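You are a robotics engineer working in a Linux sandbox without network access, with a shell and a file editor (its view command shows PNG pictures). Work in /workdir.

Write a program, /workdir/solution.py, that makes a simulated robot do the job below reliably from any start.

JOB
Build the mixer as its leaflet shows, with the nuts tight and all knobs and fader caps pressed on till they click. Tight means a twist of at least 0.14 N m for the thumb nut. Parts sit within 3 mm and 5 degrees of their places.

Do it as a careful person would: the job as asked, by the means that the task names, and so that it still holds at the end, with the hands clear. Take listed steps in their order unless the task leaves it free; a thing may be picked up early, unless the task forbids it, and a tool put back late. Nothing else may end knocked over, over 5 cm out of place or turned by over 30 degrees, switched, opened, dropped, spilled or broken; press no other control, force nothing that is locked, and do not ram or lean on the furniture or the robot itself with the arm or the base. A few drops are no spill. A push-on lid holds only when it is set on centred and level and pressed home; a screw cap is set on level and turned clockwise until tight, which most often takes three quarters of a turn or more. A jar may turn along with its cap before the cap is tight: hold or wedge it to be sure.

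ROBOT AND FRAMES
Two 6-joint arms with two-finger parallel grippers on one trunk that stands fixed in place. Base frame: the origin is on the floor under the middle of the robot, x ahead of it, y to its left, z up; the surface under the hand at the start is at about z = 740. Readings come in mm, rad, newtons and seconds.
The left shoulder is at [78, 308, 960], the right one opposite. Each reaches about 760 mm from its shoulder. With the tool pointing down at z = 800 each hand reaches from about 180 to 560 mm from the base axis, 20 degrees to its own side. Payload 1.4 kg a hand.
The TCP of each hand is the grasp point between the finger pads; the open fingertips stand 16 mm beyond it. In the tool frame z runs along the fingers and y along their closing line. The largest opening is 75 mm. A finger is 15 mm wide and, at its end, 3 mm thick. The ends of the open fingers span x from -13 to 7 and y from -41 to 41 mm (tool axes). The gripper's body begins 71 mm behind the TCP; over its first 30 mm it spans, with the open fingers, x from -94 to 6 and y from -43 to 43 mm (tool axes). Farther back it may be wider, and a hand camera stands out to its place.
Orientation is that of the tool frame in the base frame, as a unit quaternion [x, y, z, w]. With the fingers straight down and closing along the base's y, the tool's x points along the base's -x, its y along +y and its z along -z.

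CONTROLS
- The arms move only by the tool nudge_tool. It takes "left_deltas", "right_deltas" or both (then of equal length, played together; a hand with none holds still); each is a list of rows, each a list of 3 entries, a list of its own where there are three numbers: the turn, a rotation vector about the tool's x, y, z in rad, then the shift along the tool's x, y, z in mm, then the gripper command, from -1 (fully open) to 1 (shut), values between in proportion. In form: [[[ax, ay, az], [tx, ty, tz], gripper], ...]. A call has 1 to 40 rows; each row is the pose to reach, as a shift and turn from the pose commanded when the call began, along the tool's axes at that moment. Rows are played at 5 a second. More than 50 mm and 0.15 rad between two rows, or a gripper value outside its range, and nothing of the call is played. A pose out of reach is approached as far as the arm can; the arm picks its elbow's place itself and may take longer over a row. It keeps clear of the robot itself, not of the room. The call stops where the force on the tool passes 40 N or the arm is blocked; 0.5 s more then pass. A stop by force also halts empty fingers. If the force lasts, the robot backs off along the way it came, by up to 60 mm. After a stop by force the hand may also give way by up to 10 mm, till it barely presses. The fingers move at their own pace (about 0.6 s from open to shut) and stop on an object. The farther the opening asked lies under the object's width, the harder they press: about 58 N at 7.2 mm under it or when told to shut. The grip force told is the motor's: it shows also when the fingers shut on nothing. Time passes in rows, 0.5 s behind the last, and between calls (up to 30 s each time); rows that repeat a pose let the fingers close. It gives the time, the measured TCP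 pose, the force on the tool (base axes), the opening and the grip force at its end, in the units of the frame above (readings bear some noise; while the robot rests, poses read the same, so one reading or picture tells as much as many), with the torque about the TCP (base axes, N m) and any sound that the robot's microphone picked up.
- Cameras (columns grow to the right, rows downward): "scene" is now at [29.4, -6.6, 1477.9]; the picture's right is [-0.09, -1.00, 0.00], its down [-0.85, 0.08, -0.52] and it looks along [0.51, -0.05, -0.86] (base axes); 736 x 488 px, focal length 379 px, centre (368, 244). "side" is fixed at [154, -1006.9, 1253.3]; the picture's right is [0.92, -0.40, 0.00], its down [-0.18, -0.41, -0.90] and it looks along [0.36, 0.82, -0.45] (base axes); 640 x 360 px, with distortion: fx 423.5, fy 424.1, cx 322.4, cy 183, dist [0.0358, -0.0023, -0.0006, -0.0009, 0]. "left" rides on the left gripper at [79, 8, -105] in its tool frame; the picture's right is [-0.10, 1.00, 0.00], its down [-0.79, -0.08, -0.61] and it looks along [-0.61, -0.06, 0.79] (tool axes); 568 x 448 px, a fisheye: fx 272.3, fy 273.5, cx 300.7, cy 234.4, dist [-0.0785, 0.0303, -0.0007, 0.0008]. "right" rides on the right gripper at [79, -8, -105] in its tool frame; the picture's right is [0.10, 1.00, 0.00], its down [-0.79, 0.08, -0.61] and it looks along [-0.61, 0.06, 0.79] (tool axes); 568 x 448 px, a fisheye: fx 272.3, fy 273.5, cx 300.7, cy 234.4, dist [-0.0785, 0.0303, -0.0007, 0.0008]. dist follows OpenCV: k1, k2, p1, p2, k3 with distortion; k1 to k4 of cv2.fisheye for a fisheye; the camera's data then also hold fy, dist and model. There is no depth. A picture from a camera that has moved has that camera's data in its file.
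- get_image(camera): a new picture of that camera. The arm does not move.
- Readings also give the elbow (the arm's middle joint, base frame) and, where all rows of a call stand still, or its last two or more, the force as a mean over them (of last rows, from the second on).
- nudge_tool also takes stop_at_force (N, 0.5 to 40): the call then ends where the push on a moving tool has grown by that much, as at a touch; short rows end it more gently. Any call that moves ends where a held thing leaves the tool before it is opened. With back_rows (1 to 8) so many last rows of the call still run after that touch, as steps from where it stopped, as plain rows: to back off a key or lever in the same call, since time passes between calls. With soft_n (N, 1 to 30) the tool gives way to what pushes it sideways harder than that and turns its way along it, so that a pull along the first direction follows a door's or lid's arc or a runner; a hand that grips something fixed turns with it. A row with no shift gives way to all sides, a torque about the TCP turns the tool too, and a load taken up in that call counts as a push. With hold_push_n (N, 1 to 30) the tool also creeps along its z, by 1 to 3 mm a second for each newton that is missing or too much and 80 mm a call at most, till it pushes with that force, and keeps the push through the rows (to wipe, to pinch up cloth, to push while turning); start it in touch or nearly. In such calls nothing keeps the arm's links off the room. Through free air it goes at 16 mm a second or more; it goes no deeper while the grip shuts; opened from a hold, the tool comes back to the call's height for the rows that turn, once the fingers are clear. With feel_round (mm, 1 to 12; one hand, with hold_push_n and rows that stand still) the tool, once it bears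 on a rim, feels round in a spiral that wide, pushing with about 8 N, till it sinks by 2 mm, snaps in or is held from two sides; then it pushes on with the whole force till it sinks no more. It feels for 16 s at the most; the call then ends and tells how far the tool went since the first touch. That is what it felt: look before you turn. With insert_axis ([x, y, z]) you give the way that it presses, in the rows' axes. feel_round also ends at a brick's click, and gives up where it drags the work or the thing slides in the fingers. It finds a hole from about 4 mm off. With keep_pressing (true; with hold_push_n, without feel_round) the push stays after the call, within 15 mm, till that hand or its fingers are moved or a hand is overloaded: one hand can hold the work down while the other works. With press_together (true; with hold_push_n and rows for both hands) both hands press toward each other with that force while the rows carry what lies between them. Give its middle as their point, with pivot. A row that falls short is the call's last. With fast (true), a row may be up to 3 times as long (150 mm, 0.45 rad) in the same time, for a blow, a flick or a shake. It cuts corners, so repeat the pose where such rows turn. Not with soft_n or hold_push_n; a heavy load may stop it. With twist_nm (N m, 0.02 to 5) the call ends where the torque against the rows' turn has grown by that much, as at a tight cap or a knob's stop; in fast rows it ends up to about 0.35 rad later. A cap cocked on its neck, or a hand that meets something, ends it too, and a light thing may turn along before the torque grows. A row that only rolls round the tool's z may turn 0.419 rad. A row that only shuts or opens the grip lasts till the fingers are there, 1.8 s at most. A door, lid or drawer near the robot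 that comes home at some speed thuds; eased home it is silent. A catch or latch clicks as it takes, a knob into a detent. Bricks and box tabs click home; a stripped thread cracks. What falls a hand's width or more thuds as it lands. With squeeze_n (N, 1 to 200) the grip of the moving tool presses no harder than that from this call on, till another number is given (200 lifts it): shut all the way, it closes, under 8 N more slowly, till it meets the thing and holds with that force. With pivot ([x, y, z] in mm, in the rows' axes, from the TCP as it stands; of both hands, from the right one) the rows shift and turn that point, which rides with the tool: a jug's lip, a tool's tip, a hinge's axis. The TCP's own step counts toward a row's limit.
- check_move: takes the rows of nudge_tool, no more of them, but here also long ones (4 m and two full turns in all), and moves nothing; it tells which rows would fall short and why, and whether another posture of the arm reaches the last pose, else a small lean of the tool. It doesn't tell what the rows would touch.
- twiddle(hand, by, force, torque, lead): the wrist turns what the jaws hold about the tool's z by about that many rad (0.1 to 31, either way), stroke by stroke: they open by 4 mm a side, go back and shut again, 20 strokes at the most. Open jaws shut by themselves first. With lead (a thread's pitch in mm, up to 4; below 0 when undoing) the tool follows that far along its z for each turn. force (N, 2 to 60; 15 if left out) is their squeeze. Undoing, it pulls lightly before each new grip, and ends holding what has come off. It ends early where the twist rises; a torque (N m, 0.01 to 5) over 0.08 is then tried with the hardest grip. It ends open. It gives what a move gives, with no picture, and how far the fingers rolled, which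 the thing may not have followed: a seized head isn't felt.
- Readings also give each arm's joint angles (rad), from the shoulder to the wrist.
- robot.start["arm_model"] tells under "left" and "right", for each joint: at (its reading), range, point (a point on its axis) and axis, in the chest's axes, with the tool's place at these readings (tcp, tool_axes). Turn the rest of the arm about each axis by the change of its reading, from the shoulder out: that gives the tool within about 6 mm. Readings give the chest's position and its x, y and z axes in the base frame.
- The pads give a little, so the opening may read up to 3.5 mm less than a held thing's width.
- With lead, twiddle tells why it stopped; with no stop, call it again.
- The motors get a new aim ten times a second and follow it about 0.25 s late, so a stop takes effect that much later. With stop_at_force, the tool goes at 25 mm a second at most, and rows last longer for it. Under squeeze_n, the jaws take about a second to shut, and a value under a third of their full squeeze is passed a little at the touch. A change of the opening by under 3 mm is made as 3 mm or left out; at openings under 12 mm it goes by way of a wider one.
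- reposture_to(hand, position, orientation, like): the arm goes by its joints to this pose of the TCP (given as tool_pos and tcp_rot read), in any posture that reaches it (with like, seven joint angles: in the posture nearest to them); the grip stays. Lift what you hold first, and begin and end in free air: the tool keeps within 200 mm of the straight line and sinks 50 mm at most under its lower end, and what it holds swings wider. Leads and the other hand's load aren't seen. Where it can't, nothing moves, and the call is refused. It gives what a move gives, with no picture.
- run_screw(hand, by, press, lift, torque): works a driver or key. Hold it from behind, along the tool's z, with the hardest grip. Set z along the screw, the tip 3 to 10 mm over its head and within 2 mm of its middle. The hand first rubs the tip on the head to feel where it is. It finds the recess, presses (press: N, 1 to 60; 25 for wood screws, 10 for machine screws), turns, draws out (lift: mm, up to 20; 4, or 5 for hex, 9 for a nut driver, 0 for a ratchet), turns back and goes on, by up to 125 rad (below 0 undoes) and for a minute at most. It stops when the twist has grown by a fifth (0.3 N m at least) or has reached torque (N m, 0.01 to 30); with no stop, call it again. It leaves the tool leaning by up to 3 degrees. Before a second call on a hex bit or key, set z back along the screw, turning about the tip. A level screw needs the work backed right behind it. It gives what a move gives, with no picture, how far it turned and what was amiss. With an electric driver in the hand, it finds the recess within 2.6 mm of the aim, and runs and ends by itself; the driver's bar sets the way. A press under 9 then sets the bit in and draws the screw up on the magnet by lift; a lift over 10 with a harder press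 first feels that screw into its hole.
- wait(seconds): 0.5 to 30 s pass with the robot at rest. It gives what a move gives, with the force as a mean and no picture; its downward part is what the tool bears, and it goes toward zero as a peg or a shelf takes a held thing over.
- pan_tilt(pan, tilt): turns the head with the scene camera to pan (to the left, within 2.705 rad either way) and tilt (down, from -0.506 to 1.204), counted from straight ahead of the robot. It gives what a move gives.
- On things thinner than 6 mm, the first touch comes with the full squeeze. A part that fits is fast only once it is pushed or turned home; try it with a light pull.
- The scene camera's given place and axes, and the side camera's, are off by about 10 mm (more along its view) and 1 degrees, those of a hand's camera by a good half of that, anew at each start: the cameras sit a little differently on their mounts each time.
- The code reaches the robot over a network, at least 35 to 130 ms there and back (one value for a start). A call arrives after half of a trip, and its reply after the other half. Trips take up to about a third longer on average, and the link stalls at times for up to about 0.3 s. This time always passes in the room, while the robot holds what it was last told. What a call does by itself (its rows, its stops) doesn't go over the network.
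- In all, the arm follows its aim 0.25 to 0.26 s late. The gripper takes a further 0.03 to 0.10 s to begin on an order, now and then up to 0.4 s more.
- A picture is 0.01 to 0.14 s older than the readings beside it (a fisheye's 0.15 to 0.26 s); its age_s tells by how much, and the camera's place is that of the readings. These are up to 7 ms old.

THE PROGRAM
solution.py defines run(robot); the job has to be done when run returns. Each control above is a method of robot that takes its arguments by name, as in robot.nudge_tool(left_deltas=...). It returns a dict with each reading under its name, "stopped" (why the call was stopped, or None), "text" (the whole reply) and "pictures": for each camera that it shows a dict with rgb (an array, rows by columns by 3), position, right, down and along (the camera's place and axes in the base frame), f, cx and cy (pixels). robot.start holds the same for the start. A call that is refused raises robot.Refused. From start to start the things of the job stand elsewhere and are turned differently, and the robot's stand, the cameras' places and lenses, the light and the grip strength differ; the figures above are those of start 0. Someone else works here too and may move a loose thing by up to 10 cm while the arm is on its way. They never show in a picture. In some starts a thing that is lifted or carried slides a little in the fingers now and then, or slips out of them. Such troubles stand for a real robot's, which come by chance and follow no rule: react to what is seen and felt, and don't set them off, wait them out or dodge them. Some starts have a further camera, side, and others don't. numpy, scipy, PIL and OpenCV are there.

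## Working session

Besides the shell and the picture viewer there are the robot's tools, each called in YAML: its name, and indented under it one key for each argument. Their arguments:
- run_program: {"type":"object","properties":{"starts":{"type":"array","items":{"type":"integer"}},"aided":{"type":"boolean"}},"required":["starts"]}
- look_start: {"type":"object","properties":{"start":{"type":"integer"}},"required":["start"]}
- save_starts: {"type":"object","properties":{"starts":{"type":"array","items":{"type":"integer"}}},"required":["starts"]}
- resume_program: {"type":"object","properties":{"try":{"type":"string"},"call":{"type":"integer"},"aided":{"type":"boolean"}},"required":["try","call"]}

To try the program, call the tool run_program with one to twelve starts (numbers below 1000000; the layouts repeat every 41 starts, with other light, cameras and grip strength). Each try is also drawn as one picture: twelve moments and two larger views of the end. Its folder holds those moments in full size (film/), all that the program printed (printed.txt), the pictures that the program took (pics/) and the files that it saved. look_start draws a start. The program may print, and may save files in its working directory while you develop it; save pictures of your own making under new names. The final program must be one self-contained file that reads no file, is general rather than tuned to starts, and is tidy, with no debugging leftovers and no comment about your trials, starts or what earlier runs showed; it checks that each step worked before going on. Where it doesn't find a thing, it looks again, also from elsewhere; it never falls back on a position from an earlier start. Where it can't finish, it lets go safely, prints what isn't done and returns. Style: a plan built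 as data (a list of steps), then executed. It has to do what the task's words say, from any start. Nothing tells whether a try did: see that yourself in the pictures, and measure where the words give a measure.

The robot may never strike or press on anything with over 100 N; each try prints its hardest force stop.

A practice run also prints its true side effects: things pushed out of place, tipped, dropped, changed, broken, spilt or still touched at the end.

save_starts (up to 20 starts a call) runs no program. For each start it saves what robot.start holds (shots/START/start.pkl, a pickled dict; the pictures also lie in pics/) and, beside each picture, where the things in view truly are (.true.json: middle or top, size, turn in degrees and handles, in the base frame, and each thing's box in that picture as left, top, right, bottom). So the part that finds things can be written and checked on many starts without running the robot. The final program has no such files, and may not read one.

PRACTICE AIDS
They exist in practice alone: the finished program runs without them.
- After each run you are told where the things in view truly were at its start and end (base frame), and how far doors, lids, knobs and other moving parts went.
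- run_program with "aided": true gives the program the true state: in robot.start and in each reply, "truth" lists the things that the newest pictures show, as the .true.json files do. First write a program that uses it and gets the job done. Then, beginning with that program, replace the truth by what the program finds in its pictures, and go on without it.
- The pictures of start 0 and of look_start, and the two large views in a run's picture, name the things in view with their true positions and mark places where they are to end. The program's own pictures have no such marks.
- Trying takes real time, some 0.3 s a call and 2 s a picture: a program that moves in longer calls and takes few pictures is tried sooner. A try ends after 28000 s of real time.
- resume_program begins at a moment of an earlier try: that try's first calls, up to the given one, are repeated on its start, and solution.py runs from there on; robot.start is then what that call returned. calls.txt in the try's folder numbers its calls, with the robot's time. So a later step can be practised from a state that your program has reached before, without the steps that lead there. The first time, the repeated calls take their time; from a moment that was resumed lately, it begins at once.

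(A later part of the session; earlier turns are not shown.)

```bash
cd /workdir; cat src/h_work.py
```

```text
# ---------------------------------------------------------------- handling the large things

class Handling:
    """Takes, carries and sets down things, always by what the hand's camera shows just before."""

    def __init__(self, robot):
        self.rig = Rig(robot)
        self.bench = Bench(self.rig)
        self.planner = Planner(self.bench)
        for arm in self.rig.arms:
            arm.find_fingers(Picture(robot.start["pictures"][arm.name]))

    def park(self, arm):
        goal = outlook(arm, *PARKING)
        if norm(gap_between(arm.pose, goal)[3:]) > 40:
            arm.travel(goal)

    def carry(self, arm, goal):
        arm.follow(self.planner.low_way(arm, goal), step=20)

    def hover(self, arm, thing, place, height, within=1.0, width=None):
        """Brings a hand, or what it holds, over a place on a large thing; gives the thing's pose as seen from there."""
        def over(T, height):
            return backed(T @ place @ (inv(arm.load.pose) if arm.load else np.eye(4)), height)

        if arm.load and arm.load.kind in PART_MODELS:
            self.carry(arm, arm.within_reach(over(self.bench.place(thing), height + 10)))
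        else:
            arm.travel(arm.raised(over(self.bench.place(thing), 0)), width)
        for _ in range(6):
            view = View(arm)
            seen = self.bench.sight(view, thing)
            if arm.load:
                self.refit(view, thing, seen, arm.load.pose)
            goal = over(seen, height)
            miss = gap_between(arm.pose, goal)
            if norm(miss[3:]) < within + 1 and norm(miss[:3]) < (4 if thing == "card" else 1.5) * DEG:
                return seen
            if ease(goal, arm.side) < -0.15:
                raise Trouble(f"the {thing} is out of reach")
            if norm(miss[3:5]) > 12:
                arm.travel(goal)
            arm.settle(goal, within, 1 * DEG, 3, known=norm(miss[3:5]) > 12)
        raise Trouble(f"the hand does not come to rest over the {thing}")

    def refit(self, view, thing, seen, guess):
        """Measures how a card or part sits in the fingers. A part's height is taken from the guess."""
        arm, load = view.arm, view.arm.load
        spread = (0.05, 0.01, 0.01, 1, 4, 4) if load.kind == "card" else (0.01, 0.01, 0.02, 3, 3, 0.2)
        behind = [view.fingers, (self.bench.model(thing) + GROUND, inv(view.camera) @ seen)]
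        fits = []
        for y, z in itertools.product((0, -6, 6), (0, -7, -14, 7)) if load.kind == "card" else [(0, 0)]:
            fits.append(Fit(view.picture, load.solids, arm.tool_in_camera @ guess @ shift(0, y, z), spread, behind,
                            reaches=(8, 5, 3, 2, 2), spacing=2.0))
            if fits[-1].quality > 0.54:
                break
        fit = max(fits, key=lambda fit: fit.quality)
        load.pose = inv(arm.tool_in_camera) @ fit.pose if fit.quality > 0.42 else guess

    def close_on(self, arm, load):
        arm.grip(0)
        if not load.least < arm.opening < load.most:
            raise Trouble(f"the fingers missed the {load.kind}")
        arm.load = load

    def let_go(self, arm, width, height=CRUISE):
        arm.relax()
        arm.load = None
        arm.grip(width)
        arm.rise(height)

    def look_for(self, arm, part, goal, width):
        """Brings a loose part's pose up to date from over a hand's goal, or else from beside it."""
        bench, before = self.bench, part.pose
        out = part.place - ARM_BASE[:2] * [1, arm.side]
        plain = on_table(*part.place, np.arctan2(out[1], out[0])) @ hand_pose((-40, 0, before[2, 3] - TABLE), 0, 30 * DEG)
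        for look in (shift(z=45) @ goal, shift(-20, 50, 85) @ goal, shift(-20, -50, 85) @ goal, shift(z=95) @ plain):
            arm.travel(arm.within_reach(look), width)
            view = View(arm)
            if before[2, 3] > TABLE + 30:
                on_case = inv(bench.place("case")) @ part.pose
                part.pose = levelled(bench.sight(view, "case") @ on_case)
            else:
                bench.notice(view)
            found = view.find_part(part.kind, part.pose)
            if found is not None:
                yaw = wrap(yaw_of(found) - yaw_of(before), np.pi) if part.kind == "cap" else 0.0
                part.pose = pose(about_z(yaw_of(before) + yaw), found[:3, 3])
                return
        raise Trouble(f"the {part.kind} part is not where it was")

    def pick(self, part, transfer):
        """Takes a loose part off the table or the faceplate."""
        arm = transfer.arm
        self.park(self.rig.other(arm))
        self.look_for(arm, part, part.pose @ transfer.take, transfer.width + 12)
        over = arm.within_reach(shift(z=17) @ part.pose @ transfer.take)
        arm.move(arm.raised(over, arm.pose[2, 3] - TABLE), over)
        arm.settle(over, 1.5, 1.5 * DEG, 3, known=True)
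        arm.lower(part.pose @ transfer.take)
        self.close_on(arm, Load(part.kind, PART_MODELS[part.kind], transfer.leave, transfer.width - 4.5, transfer.width + 3))
        self.bench.parts.remove(part)

    def set_down(self, arm, spot):
        """Stands the part in a hand on the table or the faceplate, if the spot is still free."""
        goal, kind = spot @ inv(arm.load.pose), arm.load.kind
        over = arm.within_reach(shift(z=34) @ goal)
        self.carry(arm, over)
        arm.settle(over, 2, 1 * DEG, 3, known=True)
        if any(norm(part.pose[:3, 3] - spot[:3, 3]) < 28 for part in self.bench.notice(View(arm))):
            raise Trouble(f"the spot for the {kind} part is taken")
        arm.lower(shift(z=5) @ goal)
        arm.move(shift(z=-3) @ goal, step=3)
        self.let_go(arm, arm.opening + 14)
        self.bench.parts.append(Part(kind, spot))

    def draw_in(self, part):
        """Slides a part that no hand can take closer to the robot."""
        arm, poses = self.planner.rake(part, self.rig.arms)
        self.park(self.rig.other(arm))
        self.look_for(arm, part, poses[0], 0)
        arm, poses = self.planner.rake(part, [arm])
        arm.travel(arm.within_reach(shift(z=25) @ poses[0]))
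        arm.settle(shift(z=10) @ poses[0], 2, 1 * DEG, 4)
        for depth in range(6, 26, 3):  # so far out the arm is soft, and this is a light push
            arm.move(shift(z=-depth) @ poses[0], step=3, rest=3)
            sunk = gap_between(arm.pose, poses[0])[5]
            if sunk > 7 or depth - sunk > 14:
                break
        arm.move(*shift(z=-depth) @ poses, step=5, rest=2)
        self.let_go(arm, 0)
        self.park(arm)
        self.bench.survey()

    def clear(self, path, half, berth):
        """Moves the loose parts away that a large thing's path would come nearer to than berth."""
        for _ in range(24):
            options = []
            for part in self.planner.in_the_way(path, half, berth):
                spots = self.planner.spots(part, lambda places: outside(path, half, places).min(0) > berth + 14)
                transfers = ((self.planner.transfer(part, spot, 8), spot) for spot in spots[:120:3])
                options += itertools.islice(((t, spot, part) for t, spot in transfers if np.isfinite(t.cost)), 1)
                if options:
                    break
            if not options:
                return
            transfer, spot, part = options[0]
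            self.pick(part, transfer)
            self.set_down(transfer.arm, spot)

    def place_case(self):
        """Draws the case within easy reach of both hands, its faders' side towards the robot."""
        for _ in range(8):
            path = self.planner.case_way()
            if path is None:
                return
            self.clear(path, CASE_HALF, CASE_BERTH)
            self.drag_case(path)
        raise Trouble("the case does not get to its place")

    def drag_case(self, path):
        tracks, arms = self.planner.case_grips(path), self.rig.arms
        self.rig.move({arm: [arm.raised(arm.pose), arm.raised(tracks[arm][0])] for arm in arms}, 22)
        for arm in arms:
            hold = inv(path[0]) @ tracks[arm][0]
            goal = self.hover(arm, "case", hold, 14, 1.5) @ hold
            if norm(gap_between(goal, tracks[arm][0])[3:]) > 20:
                raise Trouble("the case has been moved")
            arm.lower(goal)
            tracks[arm] = shift(*gap_between(tracks[arm][0], goal)[3:] + 5 * UP) @ tracks[arm]
        self.rig.play({arm: [arm.aim] * 3 for arm in arms}, 0, squeeze_n=200)
        if not all(1.5 < arm.opening < 12 for arm in arms):
            raise Trouble("the fingers missed the case")
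        stopped = self.rig.drag(tracks)
        self.rig.move({arm: [shift(z=tracks[arm][0, 2, 3] - 5 - arm.pose[2, 3]) @ arm.pose] for arm in arms}, step=5)
        self.rig.play({arm: [arm.aim] * 3 for arm in arms}, 22)
        reached = norm(tracks[arms[0]][:, :3, 3] - arms[0].pose[:3, 3], axis=1).argmin()
        self.rig.move({arm: [arm.within_reach(shift(z=22) @ arm.pose), arm.raised(arm.pose)] for arm in arms}, step=20)
        self.rig.calibration.put("case", path[reached])
        for arm in arms:
            self.bench.sight(View(arm), "case")
        if stopped:
            raise Trouble("the case stuck on its way")

    def fit_card(self, column):
        """Moves a card from the rack, or from wherever it has fallen, into its slot in the case."""
        bench, seat = self.bench, shift(COLUMNS[column], 0, CASE_FLOOR)
        if column in bench.carded:
            return self.check_card(self.rig.left, column)
        self.place_case()
        end = bench.place("case") @ seat
        arm = self.draw_card(column == 3, end) if bench.stray is None else self.recover_card(end)
        self.slide_in(arm, seat)
        bench.carded.add(column)
        self.check_card(arm, column)

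    def draw_card(self, main, end):
        """Takes the next card out of the rack; gives the arm that holds it."""
        bench = self.bench
        slot = MAIN_SLOT if main else min(bench.racked - {MAIN_SLOT})
        start = shift(RACK_SLOTS[slot], 0, RACK_FLOOR)
        arm, hold = self.planner.card_grip(main, bench.place("rack") @ start, end)
        self.park(self.rig.other(arm))
        goal = self.hover(arm, "rack", start @ hold, 44, width=26) @ start @ hold
        arm.lower(goal)
        self.close_on(arm, Load("card", card_model(main), hold, *CARD_WIDTHS[main]))
        bench.racked.remove(slot)
        self.lift_card(arm, goal)
        return arm

    def lift_card(self, arm, goal):
        arm.move(shift(z=30) @ goal, arm.within_reach(shift(z=65) @ goal), step=12)

    def recover_card(self, end):
        """Takes up a stray card, in several moves if need be, until an arm holds it by its faces; gives that arm."""
        bench, main = self.bench, self.bench.main_is_out
        for _ in range(6):
            arm, hold, rest = self.planner.stray_leg(end)
            height, opening, widths = (44, 22, CARD_WIDTHS[main]) if rest is None else (25, PIN_OPENING, (1, 10.5))
            self.park(self.rig.other(arm))
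            goal = self.hover(arm, "card", hold, height, 2.0, opening) @ hold
            arm.lower(goal)
            self.close_on(arm, Load("card", card_model(main), hold, *widths))
            bench.stray = None
            self.lift_card(arm, goal)
            if rest is None:
                return arm
            self.rest_card(arm, rest)
        raise Trouble("the card cannot be stood up")

    def rest_card(self, arm, rest):
        """Stands or lays the card in a hand on the table."""
        load = arm.load
        arm.follow(arm.way_to(shift(z=25) @ rest @ inv(load.pose), 170))
        for _ in range(2):
            arm.settle(shift(z=25) @ rest @ inv(load.pose), 2, 0.7 * DEG, 4)
            view = View(arm)
            fit = locate(view.picture, stray_model(self.bench.main_is_out), view.held[0][1], (0.05, 0.05, 0.05, 3, 3, 3),
                         [view.fingers, (GROUND, inv(view.camera) @ on_table(0, 0))], 15)
            if fit.quality > 0.8 * FAIR_FIT["card"]:
                load.pose = inv(arm.tool_in_camera) @ fit.pose
        goal = rest @ inv(load.pose)
        arm.lower(shift(z=6) @ goal)
        arm.move(shift(z=-3) @ goal, step=3)
        self.let_go(arm, arm.opening + 12)
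        self.bench.stray = rest

    def slide_in(self, arm, seat):
        """Lowers the card in a hand into a slot of the case, presses it home and lets go."""
        for _ in range(4):
            goal = self.hover(arm, "case", seat, 42, 0.8) @ seat @ inv(arm.load.pose)
            arm.move(goal, step=5)
            if gap_between(goal, arm.pose)[5] < 8:
                arm.move(shift(z=-10) @ goal, step=3, rest=2)
                if gap_between(goal, arm.pose)[5] < 2.5:
                    return self.let_go(arm, 26)
            arm.relax()
            arm.move(arm.within_reach(shift(z=62) @ goal), step=12)
        raise Trouble("the card does not go into its slot")

    def look_at_case(self, arm, anew=False):
        """A view of the case from over it, and the case's pose in that camera's frame."""
        case = self.bench.place("case")
        if anew or outside(case, CASE_HALF, arm.pose[:2, 3])[0] > 25:
            self.park(self.rig.other(arm))
            arm.travel(arm.within_reach(case @ hand_pose((-20 * arm.side, -20, 150), (90 - 30 * arm.side) * DEG, 8 * DEG)))
        view = View(arm)
        return view, inv(view.camera) @ self.bench.sight(view, "case")

    def check_card(self, arm, column):
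        view, case = self.look_at_case(arm)
        seat = case @ shift(COLUMNS[column], 0, CASE_FLOOR)
        others = case_model() + [s for k in self.bench.carded - {column} for s in card_model(k == 3, COLUMNS[k], CASE_FLOOR)]
        fit = Fit(view.picture, card_model(column == 3), seat, (0.02, 0.03, 0.02, 3, 3, 3),
                  [view.fingers, (others, case)], reaches=(6, 4, 2.5, 2), spacing=2.5)
        if fit.quality < 0.45 or norm(untwist(inv(seat) @ fit.pose)[3:]) > 4:
            self.bench.carded.remove(column)
            raise Trouble("the card does not sit in its slot")

    def fit_plate(self):
        """Brings the faceplate within reach, in several moves if need be, and lays it on the case."""
        bench, arm = self.bench, None
        for _ in range(7):
            if bench.closed:
                return self.check_plate(self.rig.left if arm is None else self.rig.other(arm))
            self.place_case()
            arm = self.rig.left if bench.place("plate")[1, 3] > bench.place("case")[1, 3] else self.rig.right
            hold, path, height = self.planner.plate_leg(arm)
            if height == OVER_CASE:
                self.lay_plate(arm, hold, path)
            else:
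                self.clear(path[-1:] if height else path, PLATE_HALF, PLATE_BERTH)
                self.park(self.rig.other(arm))
                self.take_plate(arm, hold, path[0], height)
                self.carry_plate(arm, path, height)
                self.leave_plate(arm, path[-1])
        raise Trouble("the faceplate does not get onto the case")

    def take_plate(self, arm, hold, expected, height):
        seen = self.hover(arm, "plate", hold, 36, 1.5, 28)
        if norm(gap_between(seen, expected)[3:5]) > 20:
            raise Trouble("the faceplate has been moved")
        arm.lower(seen @ hold)
        self.close_on(arm, Load("plate", plate_model(), hold, 3, 14))
        if height:
            arm.move(arm.within_reach(shift(z=OVER_PARTS) @ seen @ hold), step=10)
            view = View(arm)
            fit = locate(view.picture, plate_model(), view.held[0][1], (0.1, 0.1, 0.1, 10, 10, 10), [view.fingers], 25)
            held = inv(arm.tool_in_camera) @ fit.pose
            if fit.quality < 0.6 or (arm.pose @ held)[2, 3] < TABLE + 15:
                raise Trouble("the faceplate does not hang in the fingers")
            arm.load.pose = held

    def carry_plate(self, arm, path, height):
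        goals = [arm.within_reach(shift(z=height) @ T @ inv(arm.load.pose)) for T in path]
        if height:
            arm.settle(goals[0], 5, 1 * DEG, 3)
        if arm.move(*goals, step=20, rest=3)["stopped"] if height else self.rig.drag({arm: goals}):
            raise Trouble("the faceplate met something")

    def leave_plate(self, arm, place):
        arm.move(shift(z=-3) @ place @ inv(arm.load.pose), step=6, rest=2)
        self.rig.calibration.put("plate", arm.pose @ arm.load.pose)
        self.let_go(arm, 28)
        self.bench.sight(View(arm), "plate")

    def lay_plate(self, arm, hold, path):
        """One hand lays the faceplate over the shafts and studs while the other one's camera watches."""
        bench, watcher = self.bench, self.rig.other(arm)
        self.park(arm)
        post = bench.place("case") @ hand_pose((-120 * watcher.side, -40, 178), 90 * DEG, 20 * DEG)
        watcher.travel(watcher.within_reach(post), FULL_OPENING)
        self.take_plate(arm, hold, path[0], OVER_CASE)
        case = bench.sight(View(watcher), "case")
        if norm(gap_between(case, path[-1])[3:5]) > 20:
            raise Trouble("the case has been moved")
        self.carry_plate(arm, path, OVER_CASE)

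        def watch():
            view = View(watcher)
            fit = locate(view.picture, plate_model(), inv(view.camera) @ arm.pose @ arm.load.pose, LOOSE, [view.fingers], 25)
            if fit.quality < 0.55:
                raise Trouble("the faceplate is not to be seen over the case")
            arm.load.pose = inv(arm.pose) @ view.camera @ fit.pose
            return inv(case) @ view.camera @ fit.pose

        def goal(height):
            return case @ shift(z=height) @ inv(arm.load.pose)

        corners = np.array([(x, y, 0) for x, y in STUDS])
        watch()
        for _ in range(3):
            for _ in range(5):
                arm.settle(goal(SHAFT_TOP + 5), 0.6, 0.3 * DEG, 4)
                off = apply(watch(), corners) - corners - (SHAFT_TOP + 5) * UP
                if norm(off[:, :2], axis=1).max() < 1.1 and abs(off[:, 2]).max() < 3:
                    break
            for height in (STUD_TOP + 3, PLATE_FOOT + 4, PLATE_FOOT - 5):
                arm.move(goal(height), step=3, rest=2)
                if apply(watch(), corners)[:, 2].max() > max(height + 7, PLATE_FOOT + 3):
                    break
            else:
                self.let_go(arm, 28)
                bench.closed = True
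                return
            arm.move(goal(SHAFT_TOP + 10), step=5)
            watch()
        raise Trouble("the faceplate does not go over the shafts")

    def check_plate(self, arm):
        view, case = self.look_at_case(arm)
        seat = case @ shift(z=PLATE_FOOT)
        fit = Fit(view.picture, plate_model(), seat, LOOSE, [view.fingers])
        if fit.quality < 0.6 or norm(untwist(inv(seat) @ fit.pose)[3:]) > 3:
            raise Trouble("the faceplate does not lie flat on the case")
```

```bash
cd /workdir; cat src/d_rig.py; cat hx.py
```

```text
# ---------------------------------------------------------------- the robot

LOOSE = (0.2, 0.2, 0.2, 50, 50, 50)
FULL_OPENING = 75.0
CRUISE = 130.0  # the height over the table at which the TCP clears everything of the kit
STRAIGHTEST_ELBOW = 0.52  # told to go straighter, the elbow may snap through
TRIM_LIMIT = np.array([0.1, 0.1, 0.1, 15, 15, 15])
BACKDROP = ([box((-5e3, 5e3), (-5e3, 5e3), (900, 910), (120, 125, 130), (120, 125, 130), tracked=False)], np.eye(4))


class Calibration:
    """A Kalman filter for the errors of both arms' readings and the places of the large things."""

    ARM_SPREAD = np.array([0.03, 0.03, 0.04, 0.06, 0.04, 0.05, 0.002, 0.006, 0.012, 0.012, 0.004, 0.008])
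    NOISE = np.diag([0.004, 0.004, 0.003, 1.2, 1.2, 1.0]) ** 2
    THINGS = ("case", "rack", "plate")

    def __init__(self):
        self.state = np.zeros(2 * len(self.ARM_SPREAD) + 3 * len(self.THINGS))
        self.covariance = np.diag(np.r_[self.ARM_SPREAD, self.ARM_SPREAD, np.ones(3 * len(self.THINGS))] ** 2)
        for side in SIGNS:  # the fingertips are only some millimetres from where they are read
            self.update(self.effects(hand_pose((420, 200 * side, 850), 0, 0), side)[3:], np.zeros(3), 25 * np.eye(3))

    def update(self, H, surprise, noise):
        S = H @ self.covariance @ H.T + noise
        if surprise @ np.linalg.solve(S, surprise) > 60:
            return False
        gain = self.covariance @ H.T @ inv(S)
        self.state += gain @ surprise
        self.covariance -= gain @ S @ gain.T
        return True

    def slot(self, thing):
        first = 2 * len(self.ARM_SPREAD) + 3 * self.THINGS.index(thing)
        return slice(first, first + 3)

    def place(self, thing):
        return on_table(*self.state[self.slot(thing)])

    def put(self, thing, T, spread=30.0):
        slot = self.slot(thing)
        self.state[slot] = *T[:2, 3], yaw_of(T)
        self.covariance[slot], self.covariance[:, slot] = 0, 0
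        self.covariance[slot, slot] = np.diag([spread, spread, spread / 200]) ** 2

    def loosen(self, thing, spread):
        slot = self.slot(thing)
        self.covariance[slot, slot] += np.diag([spread, spread, spread / 150]) ** 2

    def effects(self, reading, side):
        """How joint offsets, sag under the arm's weight and a leaning base would move the tool."""
        q = backward(reading, side)
        J = forward(q, side)[1]
        lever = -(J[5] + np.cross(J[:3].T, reading[:3, :3] @ [-35, 0, -100])[:, 2]) / 100
        lever[1:3] += np.array([5.8 * np.sin(q[1]), 0]) + 1.8 * np.sin(q[1] + q[2] - FOREARM_BEND)
        arm = reading[:3, 3] - ARM_BASE * [1, side, 1]
        H, first = np.zeros((6, len(self.state))), len(self.ARM_SPREAD) * (side < 0)
        H[:, first:first + len(self.ARM_SPREAD)] = np.c_[J, (J * lever)[:, 1:5],
                                                         np.vstack([np.eye(3), np.cross(np.eye(3), arm).T])[:, :2]]
        return H

    def true_pose(self, reading, side):
        return moved(reading, self.effects(reading, side) @ self.state)

    def reading_for(self, T, side):
        reading = T
        for _ in range(4):
            reading = moved(T, -self.effects(reading, side) @ self.state)
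        return reading

    def learn(self, thing, reading, side, thing_in_tool, height=0.0):
        """Takes in one sighting; says whether it agreed with what is known."""
        place, slot = self.place(thing) @ shift(z=height), self.slot(thing)
        seen = place @ inv(thing_in_tool)
        surprise = gap_between(self.true_pose(reading, side), seen)
        H = self.effects(reading, side)
        H[3:5, slot][:, :2] = -np.eye(2)
        H[:, slot.stop - 1] = -np.r_[UP, np.cross(UP, seen[:3, 3] - place[:3, 3])]
        return self.update(H, surprise, self.NOISE)


class Load:
    """What a hand holds: its model, its pose in the tool's frame and the range of its width in the fingers."""

    def __init__(self, kind, solids, hold, least, most):
        self.kind, self.solids, self.pose, self.least, self.most = kind, solids, inv(hold), least, most


class Arm:
    """One arm with its gripper and camera. Its goals are true poses; `aim` is what it was last told."""

    def __init__(self, rig, name, side):
        self.rig, self.name, self.side = rig, name, side
        self.read(rig.robot.start)
        self.aim, self.width = self.reading, self.opening
        self.trim, self.table_tint, self.load = np.zeros(6), None, None
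        self.table_side = np.inf  # how far out the table ends on this arm's side; a wall may stand there
        self.tool_in_camera = inv(Picture(rig.robot.start["pictures"][name]).pose) @ self.reading

    def read(self, reply):
        turn, place = reply[self.name + "_tcp_rot"], reply[self.name + "_tool_pos"]
        self.reading = pose(Rotation.from_quat(turn).as_matrix(), place)
        self.opening = reply[self.name + "_opening"]
        self.force = np.array(reply[self.name + "_wrist_force"])

    @property
    def pose(self):
        return self.rig.calibration.true_pose(self.reading, self.side)

    @property
    def camera(self):
        return self.pose @ inv(self.tool_in_camera)

    def aim_for(self, goal):
        aim = moved(self.rig.calibration.reading_for(goal, self.side), self.trim)
        inward = ARM_BASE[:2] * [1, self.side] - aim[:2, 3]
        for _ in range(60):
            if backward(aim, self.side)[2] > STRAIGHTEST_ELBOW:
                break
            aim = shift(*inward / norm(inward)) @ aim
        return aim

    def move(self, *goals, **options):
        return self.rig.move({self: goals}, **options)

    def settle(self, goal, within=0.8, turn=0.5 * DEG, tries=5, known=False):
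        """Goes to a goal and takes out what friction and sag leave over. known: it was told to go there."""
        for k in range(tries):
            if (k or not known) and "blocked" in (self.move(goal)["stopped"] or ""):
                raise Trouble(f"the {self.name} arm is blocked")
            miss = gap_between(self.pose, goal)
            if norm(miss[3:]) < within and norm(miss[:3]) < turn:
                break
            if k < tries - 1:
                self.trim = np.clip(self.trim + 0.8 * miss, -TRIM_LIMIT, TRIM_LIMIT)

    def drop_to(self, goal):
        """Comes down to a goal from above, again and again until friction leaves the hand right there."""
        for _ in range(5):
            self.move(shift(z=8) @ goal, goal, step=4.1)
            miss = gap_between(self.pose, goal)
            self.trim = np.clip(self.trim + 0.8 * miss, -TRIM_LIMIT, TRIM_LIMIT)
            if norm(miss[3:5]) < 0.6 and abs(miss[5]) < 1.5:
                break

    def room_aside(self, poses):
        """How far the gripper, its camera and the wrist's motor stay within the table's side, for one tool pose or many."""
        points = self.side * (HAND_CORNERS @ np.swapaxes(poses, -1, -2))[..., 1]
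        wrist = poses[..., :2, 3] - poses[..., :2, :3] @ TCP_FROM_WRIST - ARM_BASE[:2] * [1, self.side]
        motor = ARM_BASE[1] + 35 + self.side * wrist[..., 1] * (1 + 70 / norm(wrist, axis=-1))
        return self.table_side - np.maximum(points.max(-1), motor)

    def off_the_wall(self, T):
        return shift(y=self.side * min(self.room_aside(T) - 15, 0)) @ T

    def within_reach(self, T):
        """The pose T, drawn back towards the shoulder if the arm cannot take it with ease."""
        T = self.off_the_wall(T)
        inward = ARM_BASE[:2] * [1, self.side] - T[:2, 3]
        for back in range(0, 160, 2):
            nearer = shift(*(inward * back / norm(inward))) @ T
            if ease(nearer, self.side) > 0:
                return nearer
        raise Trouble(f"the {self.name} arm does not reach")

    def raised(self, T, height=CRUISE):
        return self.within_reach(shift(z=max(0, TABLE + height - T[2, 3])) @ T)

    def way_to(self, goal, height=CRUISE, step=35):
        """Up, across by even turns of the joints, and down."""
        start = self.pose if self.pose[2, 3] > TABLE + height else self.raised(self.pose, height)
        end = self.raised(goal, height)
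        a, b = backward(start, self.side), backward(end, self.side)
        count = int(max(norm(gap_between(start, end)[3:]) / step, abs(b - a).max() / 0.12)) + 1
        return [self.off_the_wall(forward(a + (b - a) * k / count, self.side)[0]) for k in range(count + 1)] + [goal]

    def follow(self, way, width=None, **options):
        if self.move(*way, width=width, **options)["stopped"]:
            raise Trouble(f"the {self.name} arm was stopped on its way")

    def travel(self, goal, width=None):
        self.follow(self.way_to(goal), width)

    def lower(self, goal):
        """Goes the last bit of the way gently, and gives up if the hand meets something."""
        self.move(goal, step=6, stop_at_force=20)
        if norm(gap_between(self.pose, goal)[3:]) > 4.5:
            self.move(goal, step=3, stop_at_force=12)
            if norm(gap_between(self.pose, goal)[3:]) > 4.5:
                raise Trouble(f"the {self.name} hand met something")
        self.settle(goal, 1.2, 1 * DEG, 2, known=True)

    def relax(self):
        """Takes the push off whatever the hand touches; the arm springs back by about 0.3 mm a newton."""
        for _ in range(3):
            self.move(shift(z=0.5 + 0.3 * max(self.force[2], 0)) @ self.pose, step=4, rest=2)
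            if self.force[2] < 6:
                break

    def rise(self, height=CRUISE):
        clear = self.within_reach(backed(self.pose, 24))
        self.move(clear, self.raised(clear, height), step=20)

    def grip(self, width, squeeze=200):
        return self.rig.play({self: [self.aim] * (7 if squeeze < 200 else 3)}, width, squeeze_n=squeeze)

    def picture(self):
        return self.rig.picture(self.name)

    def fingers(self):
        return finger_model(self.opening), self.tool_in_camera

    def carried(self):
        return [(self.load.solids, self.tool_in_camera @ self.load.pose)] if self.load else []

    def find_fingers(self, picture):
        """Learns from the fingers' outline how the camera really sits on the gripper."""
        fit = locate(picture, finger_model(self.opening), self.tool_in_camera, (0.008, 0.008, 0.008, 5, 5, 5),
                     [BACKDROP], slide=35, roll=0, zoom=0.12)
        if fit.quality > 0.7:
            self.tool_in_camera = fit.pose


class Rig:
    """The robot's controls, with both arms' readings kept up to date."""

    def __init__(self, robot):
        self.robot, self.calibration, self.clicks = robot, Calibration(), 0
        self.favourite_roll, self.setbacks = 0.0, (Trouble, ValueError, robot.Refused)
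        self.left, self.right = self.arms = Arm(self, "left", 1), Arm(self, "right", -1)

    def other(self, arm):
        return self.left if arm is self.right else self.right

    def call(self, control, **arguments):
        reply = getattr(self.robot, control)(**arguments)
        for arm in self.arms:
            arm.read(reply)
        self.clicks += any(sound in str(reply.get("heard")) for sound in ("snap", "click"))
        return reply

    def check_loads(self, reply):
        for arm in self.arms:
            if arm.load and (arm.opening < arm.load.least or "left the tool" in (reply["stopped"] or "")):
                lost, arm.load = arm.load, None
                raise Trouble(f"the {lost.kind} slipped out of the {arm.name} hand")

    def picture(self, camera):
        return Picture(self.robot.get_image(camera=camera)["pictures"][camera])

    def move(self, routes, width=None, step=40.0, turn=0.14, rest=1, **options):
        """Takes each arm through its goals on straight lines, together; the grip changes on the way."""
        aims = {arm: [arm.aim] + [arm.aim_for(goal) for goal in goals] for arm, goals in routes.items()}
        paths = {arm: [] for arm in routes}
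        for leg in range(min(map(len, routes.values()))):
            gaps = {arm: gap_between(*aims[arm][leg:leg + 2]) for arm in routes}
            count = int(max(max(norm(gap[:3]) / turn, norm(gap[3:]) / step) for gap in gaps.values())) + 1
            for arm, gap in gaps.items():
                paths[arm] += [moved(aims[arm][leg], gap * (k + 1) / count) for k in range(count)]
        return self.play({arm: path + [aims[arm][-1]] * rest for arm, path in paths.items()}, width, **options)

    def drag(self, routes):
        """Follows routes against friction, a stretch at a time; says whether the hands were stopped.

        A hand that sinks under its route is raised, or it would dig in. At the end the hands make up what they trail.
        """
        lags = {arm: np.zeros(3) for arm in routes}
        for last in range(0, min(map(len, routes.values())) + 3, 4):
            stretches = {arm: np.array(goals[max(last - 3, 0):last + 1]) for arm, goals in routes.items()}
            if self.move({arm: shift(z=lags[arm][2]) @ goals for arm, goals in stretches.items()}, step=14, rest=2)["stopped"]:
                return True
            for arm, goals in stretches.items():
                lags[arm] = np.clip(gap_between(arm.pose, goals[-1])[3:] + lags[arm] * UP, (-35, -35, 0), (35, 35, 22))
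        ends = {arm: [shift(*lags[arm]) @ goals[-1]] for arm, goals in routes.items()}
        return max(norm(lag[:2]) for lag in lags.values()) > 5 and bool(self.move(ends, step=10, rest=3)["stopped"])

    def play(self, paths, width=None, **options):
        for first in range(0, max(map(len, paths.values())), 40):
            rows = {}
            for arm, path in paths.items():
                widths = np.broadcast_to(arm.width if width is None else width, len(path))[first:first + 40]
                steps, arm.width = [untwist(inv(arm.aim) @ aim) for aim in path[first:first + 40]], widths[-1]
                grips = np.clip(1 - 2 * widths / FULL_OPENING, -1, 1).tolist()
                rows[arm.name + "_deltas"] = [[s[:3].tolist(), s[3:].tolist(), grip] for s, grip in zip(steps, grips)]
            reply = self.call("nudge_tool", **rows, **options)
            if "out of reach" in reply["text"]:
                reply["stopped"] = reply["stopped"] or "out of reach"
            for arm, path in paths.items():
                arm.aim = arm.reading if reply["stopped"] else path[first:first + 40][-1]
            self.check_loads(reply)
            if reply["stopped"]:
                break
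        return reply


import json,pickle,time,numpy as np
import mixer as M
from mixer import *
np.set_printoptions(precision=2,suppress=True,linewidth=170)
class Log:
    def __init__(s,robot): s.r=robot; s.start=robot.start; s.Refused=robot.Refused; s.f=open('log.jsonl','w'); s.n=0; s.t=0; s.w('start',{},robot.start); s.last=robot.start
    def w(s,n,k,r):
        d={a:b for a,b in r.items() if a not in('pictures','text')}; d['extra']=extra(r)
        s.f.write(json.dumps({'n':s.n,'call':n,'args':{a:(len(b) if a.endswith('deltas') else b) for a,b in k.items()},'r':d},default=lambda o:o.tolist())+'\n'); s.f.flush()
    def __getattr__(s,n):
        def f(**k):
            r=getattr(s.r,n)(**k); s.n+=1; s.w(n,k,r); s.last=r; s.t=r.get('time',s.t); return r
        return f
def extra(r): return [l[:400] for l in r['text'].split('\n') if l and not l.startswith(('left_','right_','time','chest','head','left joints','right joints','stops so far','stopped in row'))]
def find(r,n): return [t for t in r['truth'] if t['name']==n]
def say(a,t='',goal=None):
    r=a.rig.robot.last; g=gap_between(a.aim,a.reading) if goal is None else gap_between(goal,a.pose)
    print(t,a.name[0],'#%d'%a.rig.robot.n,'p',a.pose[:3,3].round(1),'e',g[3:].round(1),(g[:3]/DEG).round(1),'F',a.force,'op',a.opening,(r.get('stopped') or '')[8:90],*extra(r))
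MODELS={'rack':rack_model()+[b for x in RACK_SLOTS for b in card_model(x==22,x,6)]+GROUND,'case':case_model()+GROUND,'plate':plate_model()+GROUND}
def init(rig,st):
    for n,k,off in(('main card','rack',-22),('mixer case','case',0),('faceplate','plate',0)):
        t=find(st,n)[0]; rig.calibration.put(k,on_table(*t['centre'][:2],t['yaw']*DEG)@shift(off))
    for a in rig.arms: a.find_fingers(Picture(st['pictures'][a.name]))
def see(a,k,slide=40,model=None,others=(),pic=None):
    pic=pic or a.picture(); cal=a.rig.calibration; g=inv(a.camera)@cal.place(k)
    f=locate(pic,model or MODELS[k],g,LOOSE,[a.fingers(),*others],slide); X=inv(a.tool_in_camera)@f.pose
    ok=f.quality>.6 and cal.learn(k,a.reading,a.side,X); W=a.pose@X; d=gap_between(cal.place(k),W)
    print(' see',k,'#%d'%a.rig.robot.n,'q%.2f'%f.quality,len(f.outline),ok,'mis%.0f'%getattr(cal,'misfit',0),'jump',(f.pose@inv(g)@a.tool_in_camera-a.tool_in_camera)[:3,3].round(1),'res',d[3:].round(1),(d[:3]/DEG).round(1))
    return W
def dump(rig,name,**k):
    st=dict(cal=rig.calibration,arms=[{a:b for a,b in vars(x).items() if a!='rig'} for x in rig.arms],k=k); pickle.dump(st,open(f'st_{name}.pkl','wb')); print('DUMP',name,rig.robot.n)
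def restore(robot,path):
    st=pickle.load(open(path,'rb')); rig=Rig.__new__(Rig); rig.robot=robot; rig.calibration=st['cal']; rig.arms=[]
    for d in st['arms']: a=Arm.__new__(Arm); vars(a).update(d); a.rig=rig; rig.arms.append(a)
    rig.left,rig.right=rig.arms; return rig,st['k']
def tip(place,yaw,tilt): return hand_pose(place,yaw*DEG,tilt*DEG)@shift(-1,0,-16)
def held(a,model,guess,t='',pic=None,slide=20):
    pic=pic or a.picture(); f=locate(pic,model,a.tool_in_camera@guess,(.1,.1,.1,10,10,10),[a.fingers()],slide); X=inv(a.tool_in_camera)@f.pose; d=untwist(inv(guess)@X)
    print(' held',t,'#%d'%a.rig.robot.n,'q%.2f'%f.quality,len(f.outline),d[3:].round(1),(d[:3]/DEG).round(1),'world lean',(rotation_vector(inv(levelled(a.pose@X))@a.pose@X)/DEG).round(1)); return X,pic
MODELS['closed']=closed_model()+GROUND
def part_on_table(a,kind,p,yaw=0,slide=30):
    pic=a.picture(); C=a.camera; g=inv(C)@on_table(p[0],p[1],yaw)
    f=locate(pic,PART_MODELS[kind]+GROUND,g,(1e-3,1e-3,.5 if kind=='cap' else 1e-3,30,30,.7),[a.fingers()],slide,roll=0,zoom=0)
    W=C@f.pose; r=W[:3,3]-C[:3,3]; w=C[:3,3]+r*(740-C[2,3])/r[2]
    f=Fit(pic,PART_MODELS[kind]+GROUND,inv(C)@on_table(w[0],w[1],yaw_of(W)),(1e-3,1e-3,.5 if kind=='cap' else 1e-3,30,30,.7),[a.fingers()],spacing=2,reaches=(4,2.5,2)); W=C@f.pose
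    print(' part',kind,'#%d'%a.rig.robot.n,'q%.2f'%f.quality,len(f.outline),W[:3,3].round(1),'moved',(W[:2,3]-p[:2]).round(1),'yaw %.1f'%(yaw_of(W)/DEG)); return levelled(W)
def part_held(a,kind,X,pic=None,sp=(.02,.02,.02,3,3,1)):
    pic=pic or a.picture(); f=Fit(pic,PART_MODELS[kind],a.tool_in_camera@X,sp,[a.fingers()],spacing=2,reaches=(6,4,2.5,2)); Y=inv(a.tool_in_camera)@f.pose; d=untwist(inv(X)@Y)
    print(' held',kind,'#%d'%a.rig.robot.n,'q%.2f'%f.quality,len(f.outline),d[3:].round(1),(d[:3]/DEG).round(1)); return Y,pic
def truly(robot,n,near):
    ts=find(robot.last,n); t=min(ts,key=lambda t:norm(np.subtract(t['centre'][:2],near[:2]))) if ts else None; print(' truth',t and {k:v for k,v in t.items() if k not in('name','size','box')})
import functools,traceback
def trace(robot,cls,names,fmt=None):
    for n in names:
        def wrap_(f,n=n):
            @functools.wraps(f)
            def g(self,*a,**k):
                n0=robot.n
                try: r=f(self,*a,**k)
                except Exception as e: print(f'[{n0}-{robot.n}] {n} RAISED {e!r}'); raise
                print(f'[{n0}-{robot.n}]',n,*[short(x) for x in a],'->',short(r) if r is not None else ''); return r
            return g
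        setattr(cls,n,wrap_(getattr(cls,n)))
def short(x):
    if isinstance(x,Arm): return x.name[0].upper()+'(op%.1f)'%x.opening
    if isinstance(x,Part): return '%s(%.0f,%.0f)'%(x.kind,*x.place)
    if isinstance(x,Transfer): return 'T(%s,%.0f,w%d,tilt%.0f)'%(x.arm.name[0],x.cost,x.width,np.arccos(-x.take[2,2])/DEG)
    if isinstance(x,Load): return x.kind
    if isinstance(x,Seat): return '%s@%d,%d'%(x.kind,*x.home[:2,3])
    if isinstance(x,View): return 'v'+x.arm.name[0]
    if isinstance(x,np.ndarray) and x.shape==(4,4): return '(%.1f,%.1f,%.1f;%.1f)'%(*x[:3,3],yaw_of(x)/DEG)
    if isinstance(x,np.ndarray) and x.ndim==3: return 'path%d>%s'%(len(x),short(x[-1]))
    if isinstance(x,float): return '%.2f'%x
    if isinstance(x,(tuple,list)): return '['+' '.join(short(y) for y in x)+']'
    return str(x)[:60]
def verbose(robot):
    old=Bench.learn
    def learn(self,view,thing,fit):
        before=self.place(thing); ok=old(self,view,thing,fit); W=view.camera@fit.pose; d=gap_between(self.place(thing),W); j=gap_between(before,self.place(thing))
        if self.table is not None or not ok: print('    see',thing,view.arm.name[0],'#%d'%robot.n,'q%.2f'%fit.quality,len(fit.outline),'' if ok else 'REJECTED','jump',j[3:5].round(1),'res',d[3:].round(1),(d[:3]/DEG).round(1))
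        return ok
    Bench.learn=learn
    oc=Rig.call
    def call(self,control,**k):
        r=oc(self,control,**k); e=[x for x in extra(r) if not x.startswith('The grip now')]
        e=[x for x in e if not x.startswith('hardest press')]
        if r.get('stopped') or e: print('    #%d'%robot.n,(r.get('stopped') or '')[:150],*e)
        return r
    Rig.call=call
def keep(w,name):
    pickle.dump(dict(bench={k:v for k,v in vars(w.bench).items() if k!='rig'},arms=[{a:b for a,b in vars(x).items() if a!='rig'} for x in w.rig.arms]),open(f'st_{name}.pkl','wb'))
def revive(cls,robot,path):
    st=pickle.load(open(path,'rb')); w=cls.__new__(cls); rig=w.rig=Rig.__new__(Rig); rig.robot=robot; rig.clicks=0; rig.favourite_roll=0; rig.setbacks=(Trouble,ValueError,getattr(robot,'Refused',Trouble)); rig.calibration=st['bench']['calibration']; rig.arms=[]
    for d in st['arms']: a=Arm.__new__(Arm); vars(a).update(d); a.rig=rig; rig.arms.append(a)
    rig.left,rig.right=rig.arms; w.bench=Bench(rig); vars(w.bench).update(st['bench']); w.planner=Planner(w.bench)
    for a in rig.arms:
        if not hasattr(a,'table_side'): a.table_side=(GRID[w.bench.table][:,1]*a.side).max()
    return w
import contextlib,sys
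@contextlib.contextmanager
def quiet(tail=3):
    with open('out.txt','w',buffering=1) as f, contextlib.redirect_stdout(f):
        try: yield
        except Exception: traceback.print_exc(file=sys.stdout)
    print(''.join(l[:200].rstrip()+'\n' for l in open('out.txt').readlines()[-tail:]))
def record(robot):
    old=View.__init__; f=open('views.pkl','wb'); cnt=[0]
    def init(self,arm):
        old(self,arm); pickle.dump(dict(n=robot.n,name=arm.name,position=robot.last['pictures'][arm.name]['position'],tool=self.tool,tic=arm.tool_in_camera,opening=arm.opening,tint=arm.table_tint,load=arm.load and (arm.load.kind,arm.load.pose),things={k:arm.rig.calibration.place(k) for k in Calibration.THINGS},truth=robot.last.get('truth')),f); f.flush()
    View.__init__=init

def margins(robot):
    old=Fit.__init__; f=open('q.txt','w',buffering=1); names={'check_card','refit','height_on_pin','take_plate','watch','check_plate','find_part','find_fingers','touch','rest_card','fit_stray'}
    def init(self,*a,**k):
        old(self,*a,**k); fr=sys._getframe(1)
        while fr and fr.f_code.co_name not in names: fr=fr.f_back
        if fr:
            L=fr.f_locals; kind=L.get('kind') or getattr(L.get('seat'),'kind',None) or getattr(L.get('load'),'kind','')
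            print(robot.n,fr.f_code.co_name,kind or '-','%.2f'%self.quality,id(L.get('seat'))%9973,file=f)
    Fit.__init__=init
def harness(robot):
    robot=Log(robot); verbose(robot); record(robot); margins(robot)
    trace(robot,Handling,'rest_card hover pick set_down draw_in drag_case slide_in check_card take_plate lay_plate leave_plate check_plate'.split())
    trace(robot,Assembly,'thread press height_on_pin screw_down free_hands put_back'.split())
    oh=Assembly.touch; ot=Assembly.thread; cur=[None]
    def thread(self,arm,seat): cur[0]=seat; return ot(self,arm,seat)
    def touch(self,arm,goal,case):
        r=oh(self,arm,goal,case); off=r[2][:3,3]-cur[0].top[:3,3]; ac=(inv(case)@goal)[:3,1]; print('    held (%.1f,%.1f,%.1f)'%(off@np.cross(ac,UP),off@ac,off[2])); return r
    Assembly.touch=touch; Assembly.thread=thread
    os_=Bench.survey; ol=Planner.stray_leg; osi=Bench.sight
    def desc(T): return '%s ypr%s'%(apply(T,(0,0,30)).round(1),Rotation.from_matrix(T[:3,:3]).as_euler('ZXY',degrees=True).round(1))
    def leg(self,end):
        arm,h,rest=ol(self,end); T=self.bench.stray@h
        print('LEG #%d'%robot.n,desc(self.bench.stray),arm.name,'y%.0f'%apply(h,(1.2,0,12.5))[1],'dir',h[:3,2].round(2),'tilt%.0f'%(np.arccos(-T[2,2])/DEG),'->',rest is not None and desc(rest)); return arm,h,rest
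    def sight(self,view,thing):
        r=osi(self,view,thing)
        if thing=='card': print('    see card #%d'%robot.n,desc(r))
        return r
    Planner.stray_leg=leg; Bench.sight=sight; ocl=Handling.close_on
    def close_on(self,arm,load):
        ocl(self,arm,load)
        if load.kind=='card': print('    grip #%d'%robot.n,arm.opening)
    Handling.close_on=close_on
    def survey(self):
        try: os_(self)
        finally: keep(type('W',(),dict(bench=self,rig=self.rig)),'s%d'%robot.n)
        print('SURVEY #%d'%robot.n,*[k+short(self.place(k)) for k in self.things()],*[short(p) for p in self.parts])
    Bench.survey=survey
    oc=M.carry_out; cnt=[0]
    def carry_out(work,title,*a):
        print('STEP',title,'#%d t%.0f'%(robot.n,robot.t)); keep(work,str(robot.n)); return oc(work,title,*a)
    M.carry_out=carry_out
    return robot
def go_on(robot,path,title,count=99):
    w=revive(Assembly,robot,path)
    for x in w.rig.arms: x.read(robot.start)
    plan=make_plan(); k=[p[0] for p in plan].index(title)
    for step in plan[k:k+count]:
        if not M.carry_out(w,*step): print('GAVE UP',step[0]); w.free_hands(); break
    else: print('built')
def dropper(robot,columns,stop=False,later=()):
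    """Practice only: opens the fingers once per listed column, just after the card is lifted."""
    old=Handling.slide_in; todo=set(columns); rng=np.random.default_rng(int(abs(robot.start['left_tool_pos'][0])*10))
    def slide_in(self,arm,seat):
        col=int(np.argmin(abs(np.array(COLUMNS)-seat[0,3])))
        if col in todo:
            todo.discard(col)
            if col in later:
                way=arm.way_to(arm.raised(self.bench.place('case')@seat@inv(arm.load.pose)),step=15); arm.follow(way[:rng.integers(2,len(way)+1)])
            arm.move(shift(*rng.normal(0,2,2))@arm.pose); arm.load=None; arm.grip(arm.opening+7); print('DROPPED',col,'#%d'%robot.n,arm.pose[:3,3].round())
            if stop:
                self.free_hands(); self.bench.survey(); keep(self,'drop'); print('KEPT #%d'%robot.n); raise KeyboardInterrupt
            raise Trouble('the card was dropped on purpose')
        return old(self,arm,seat)
    Handling.slide_in=slide_in
```

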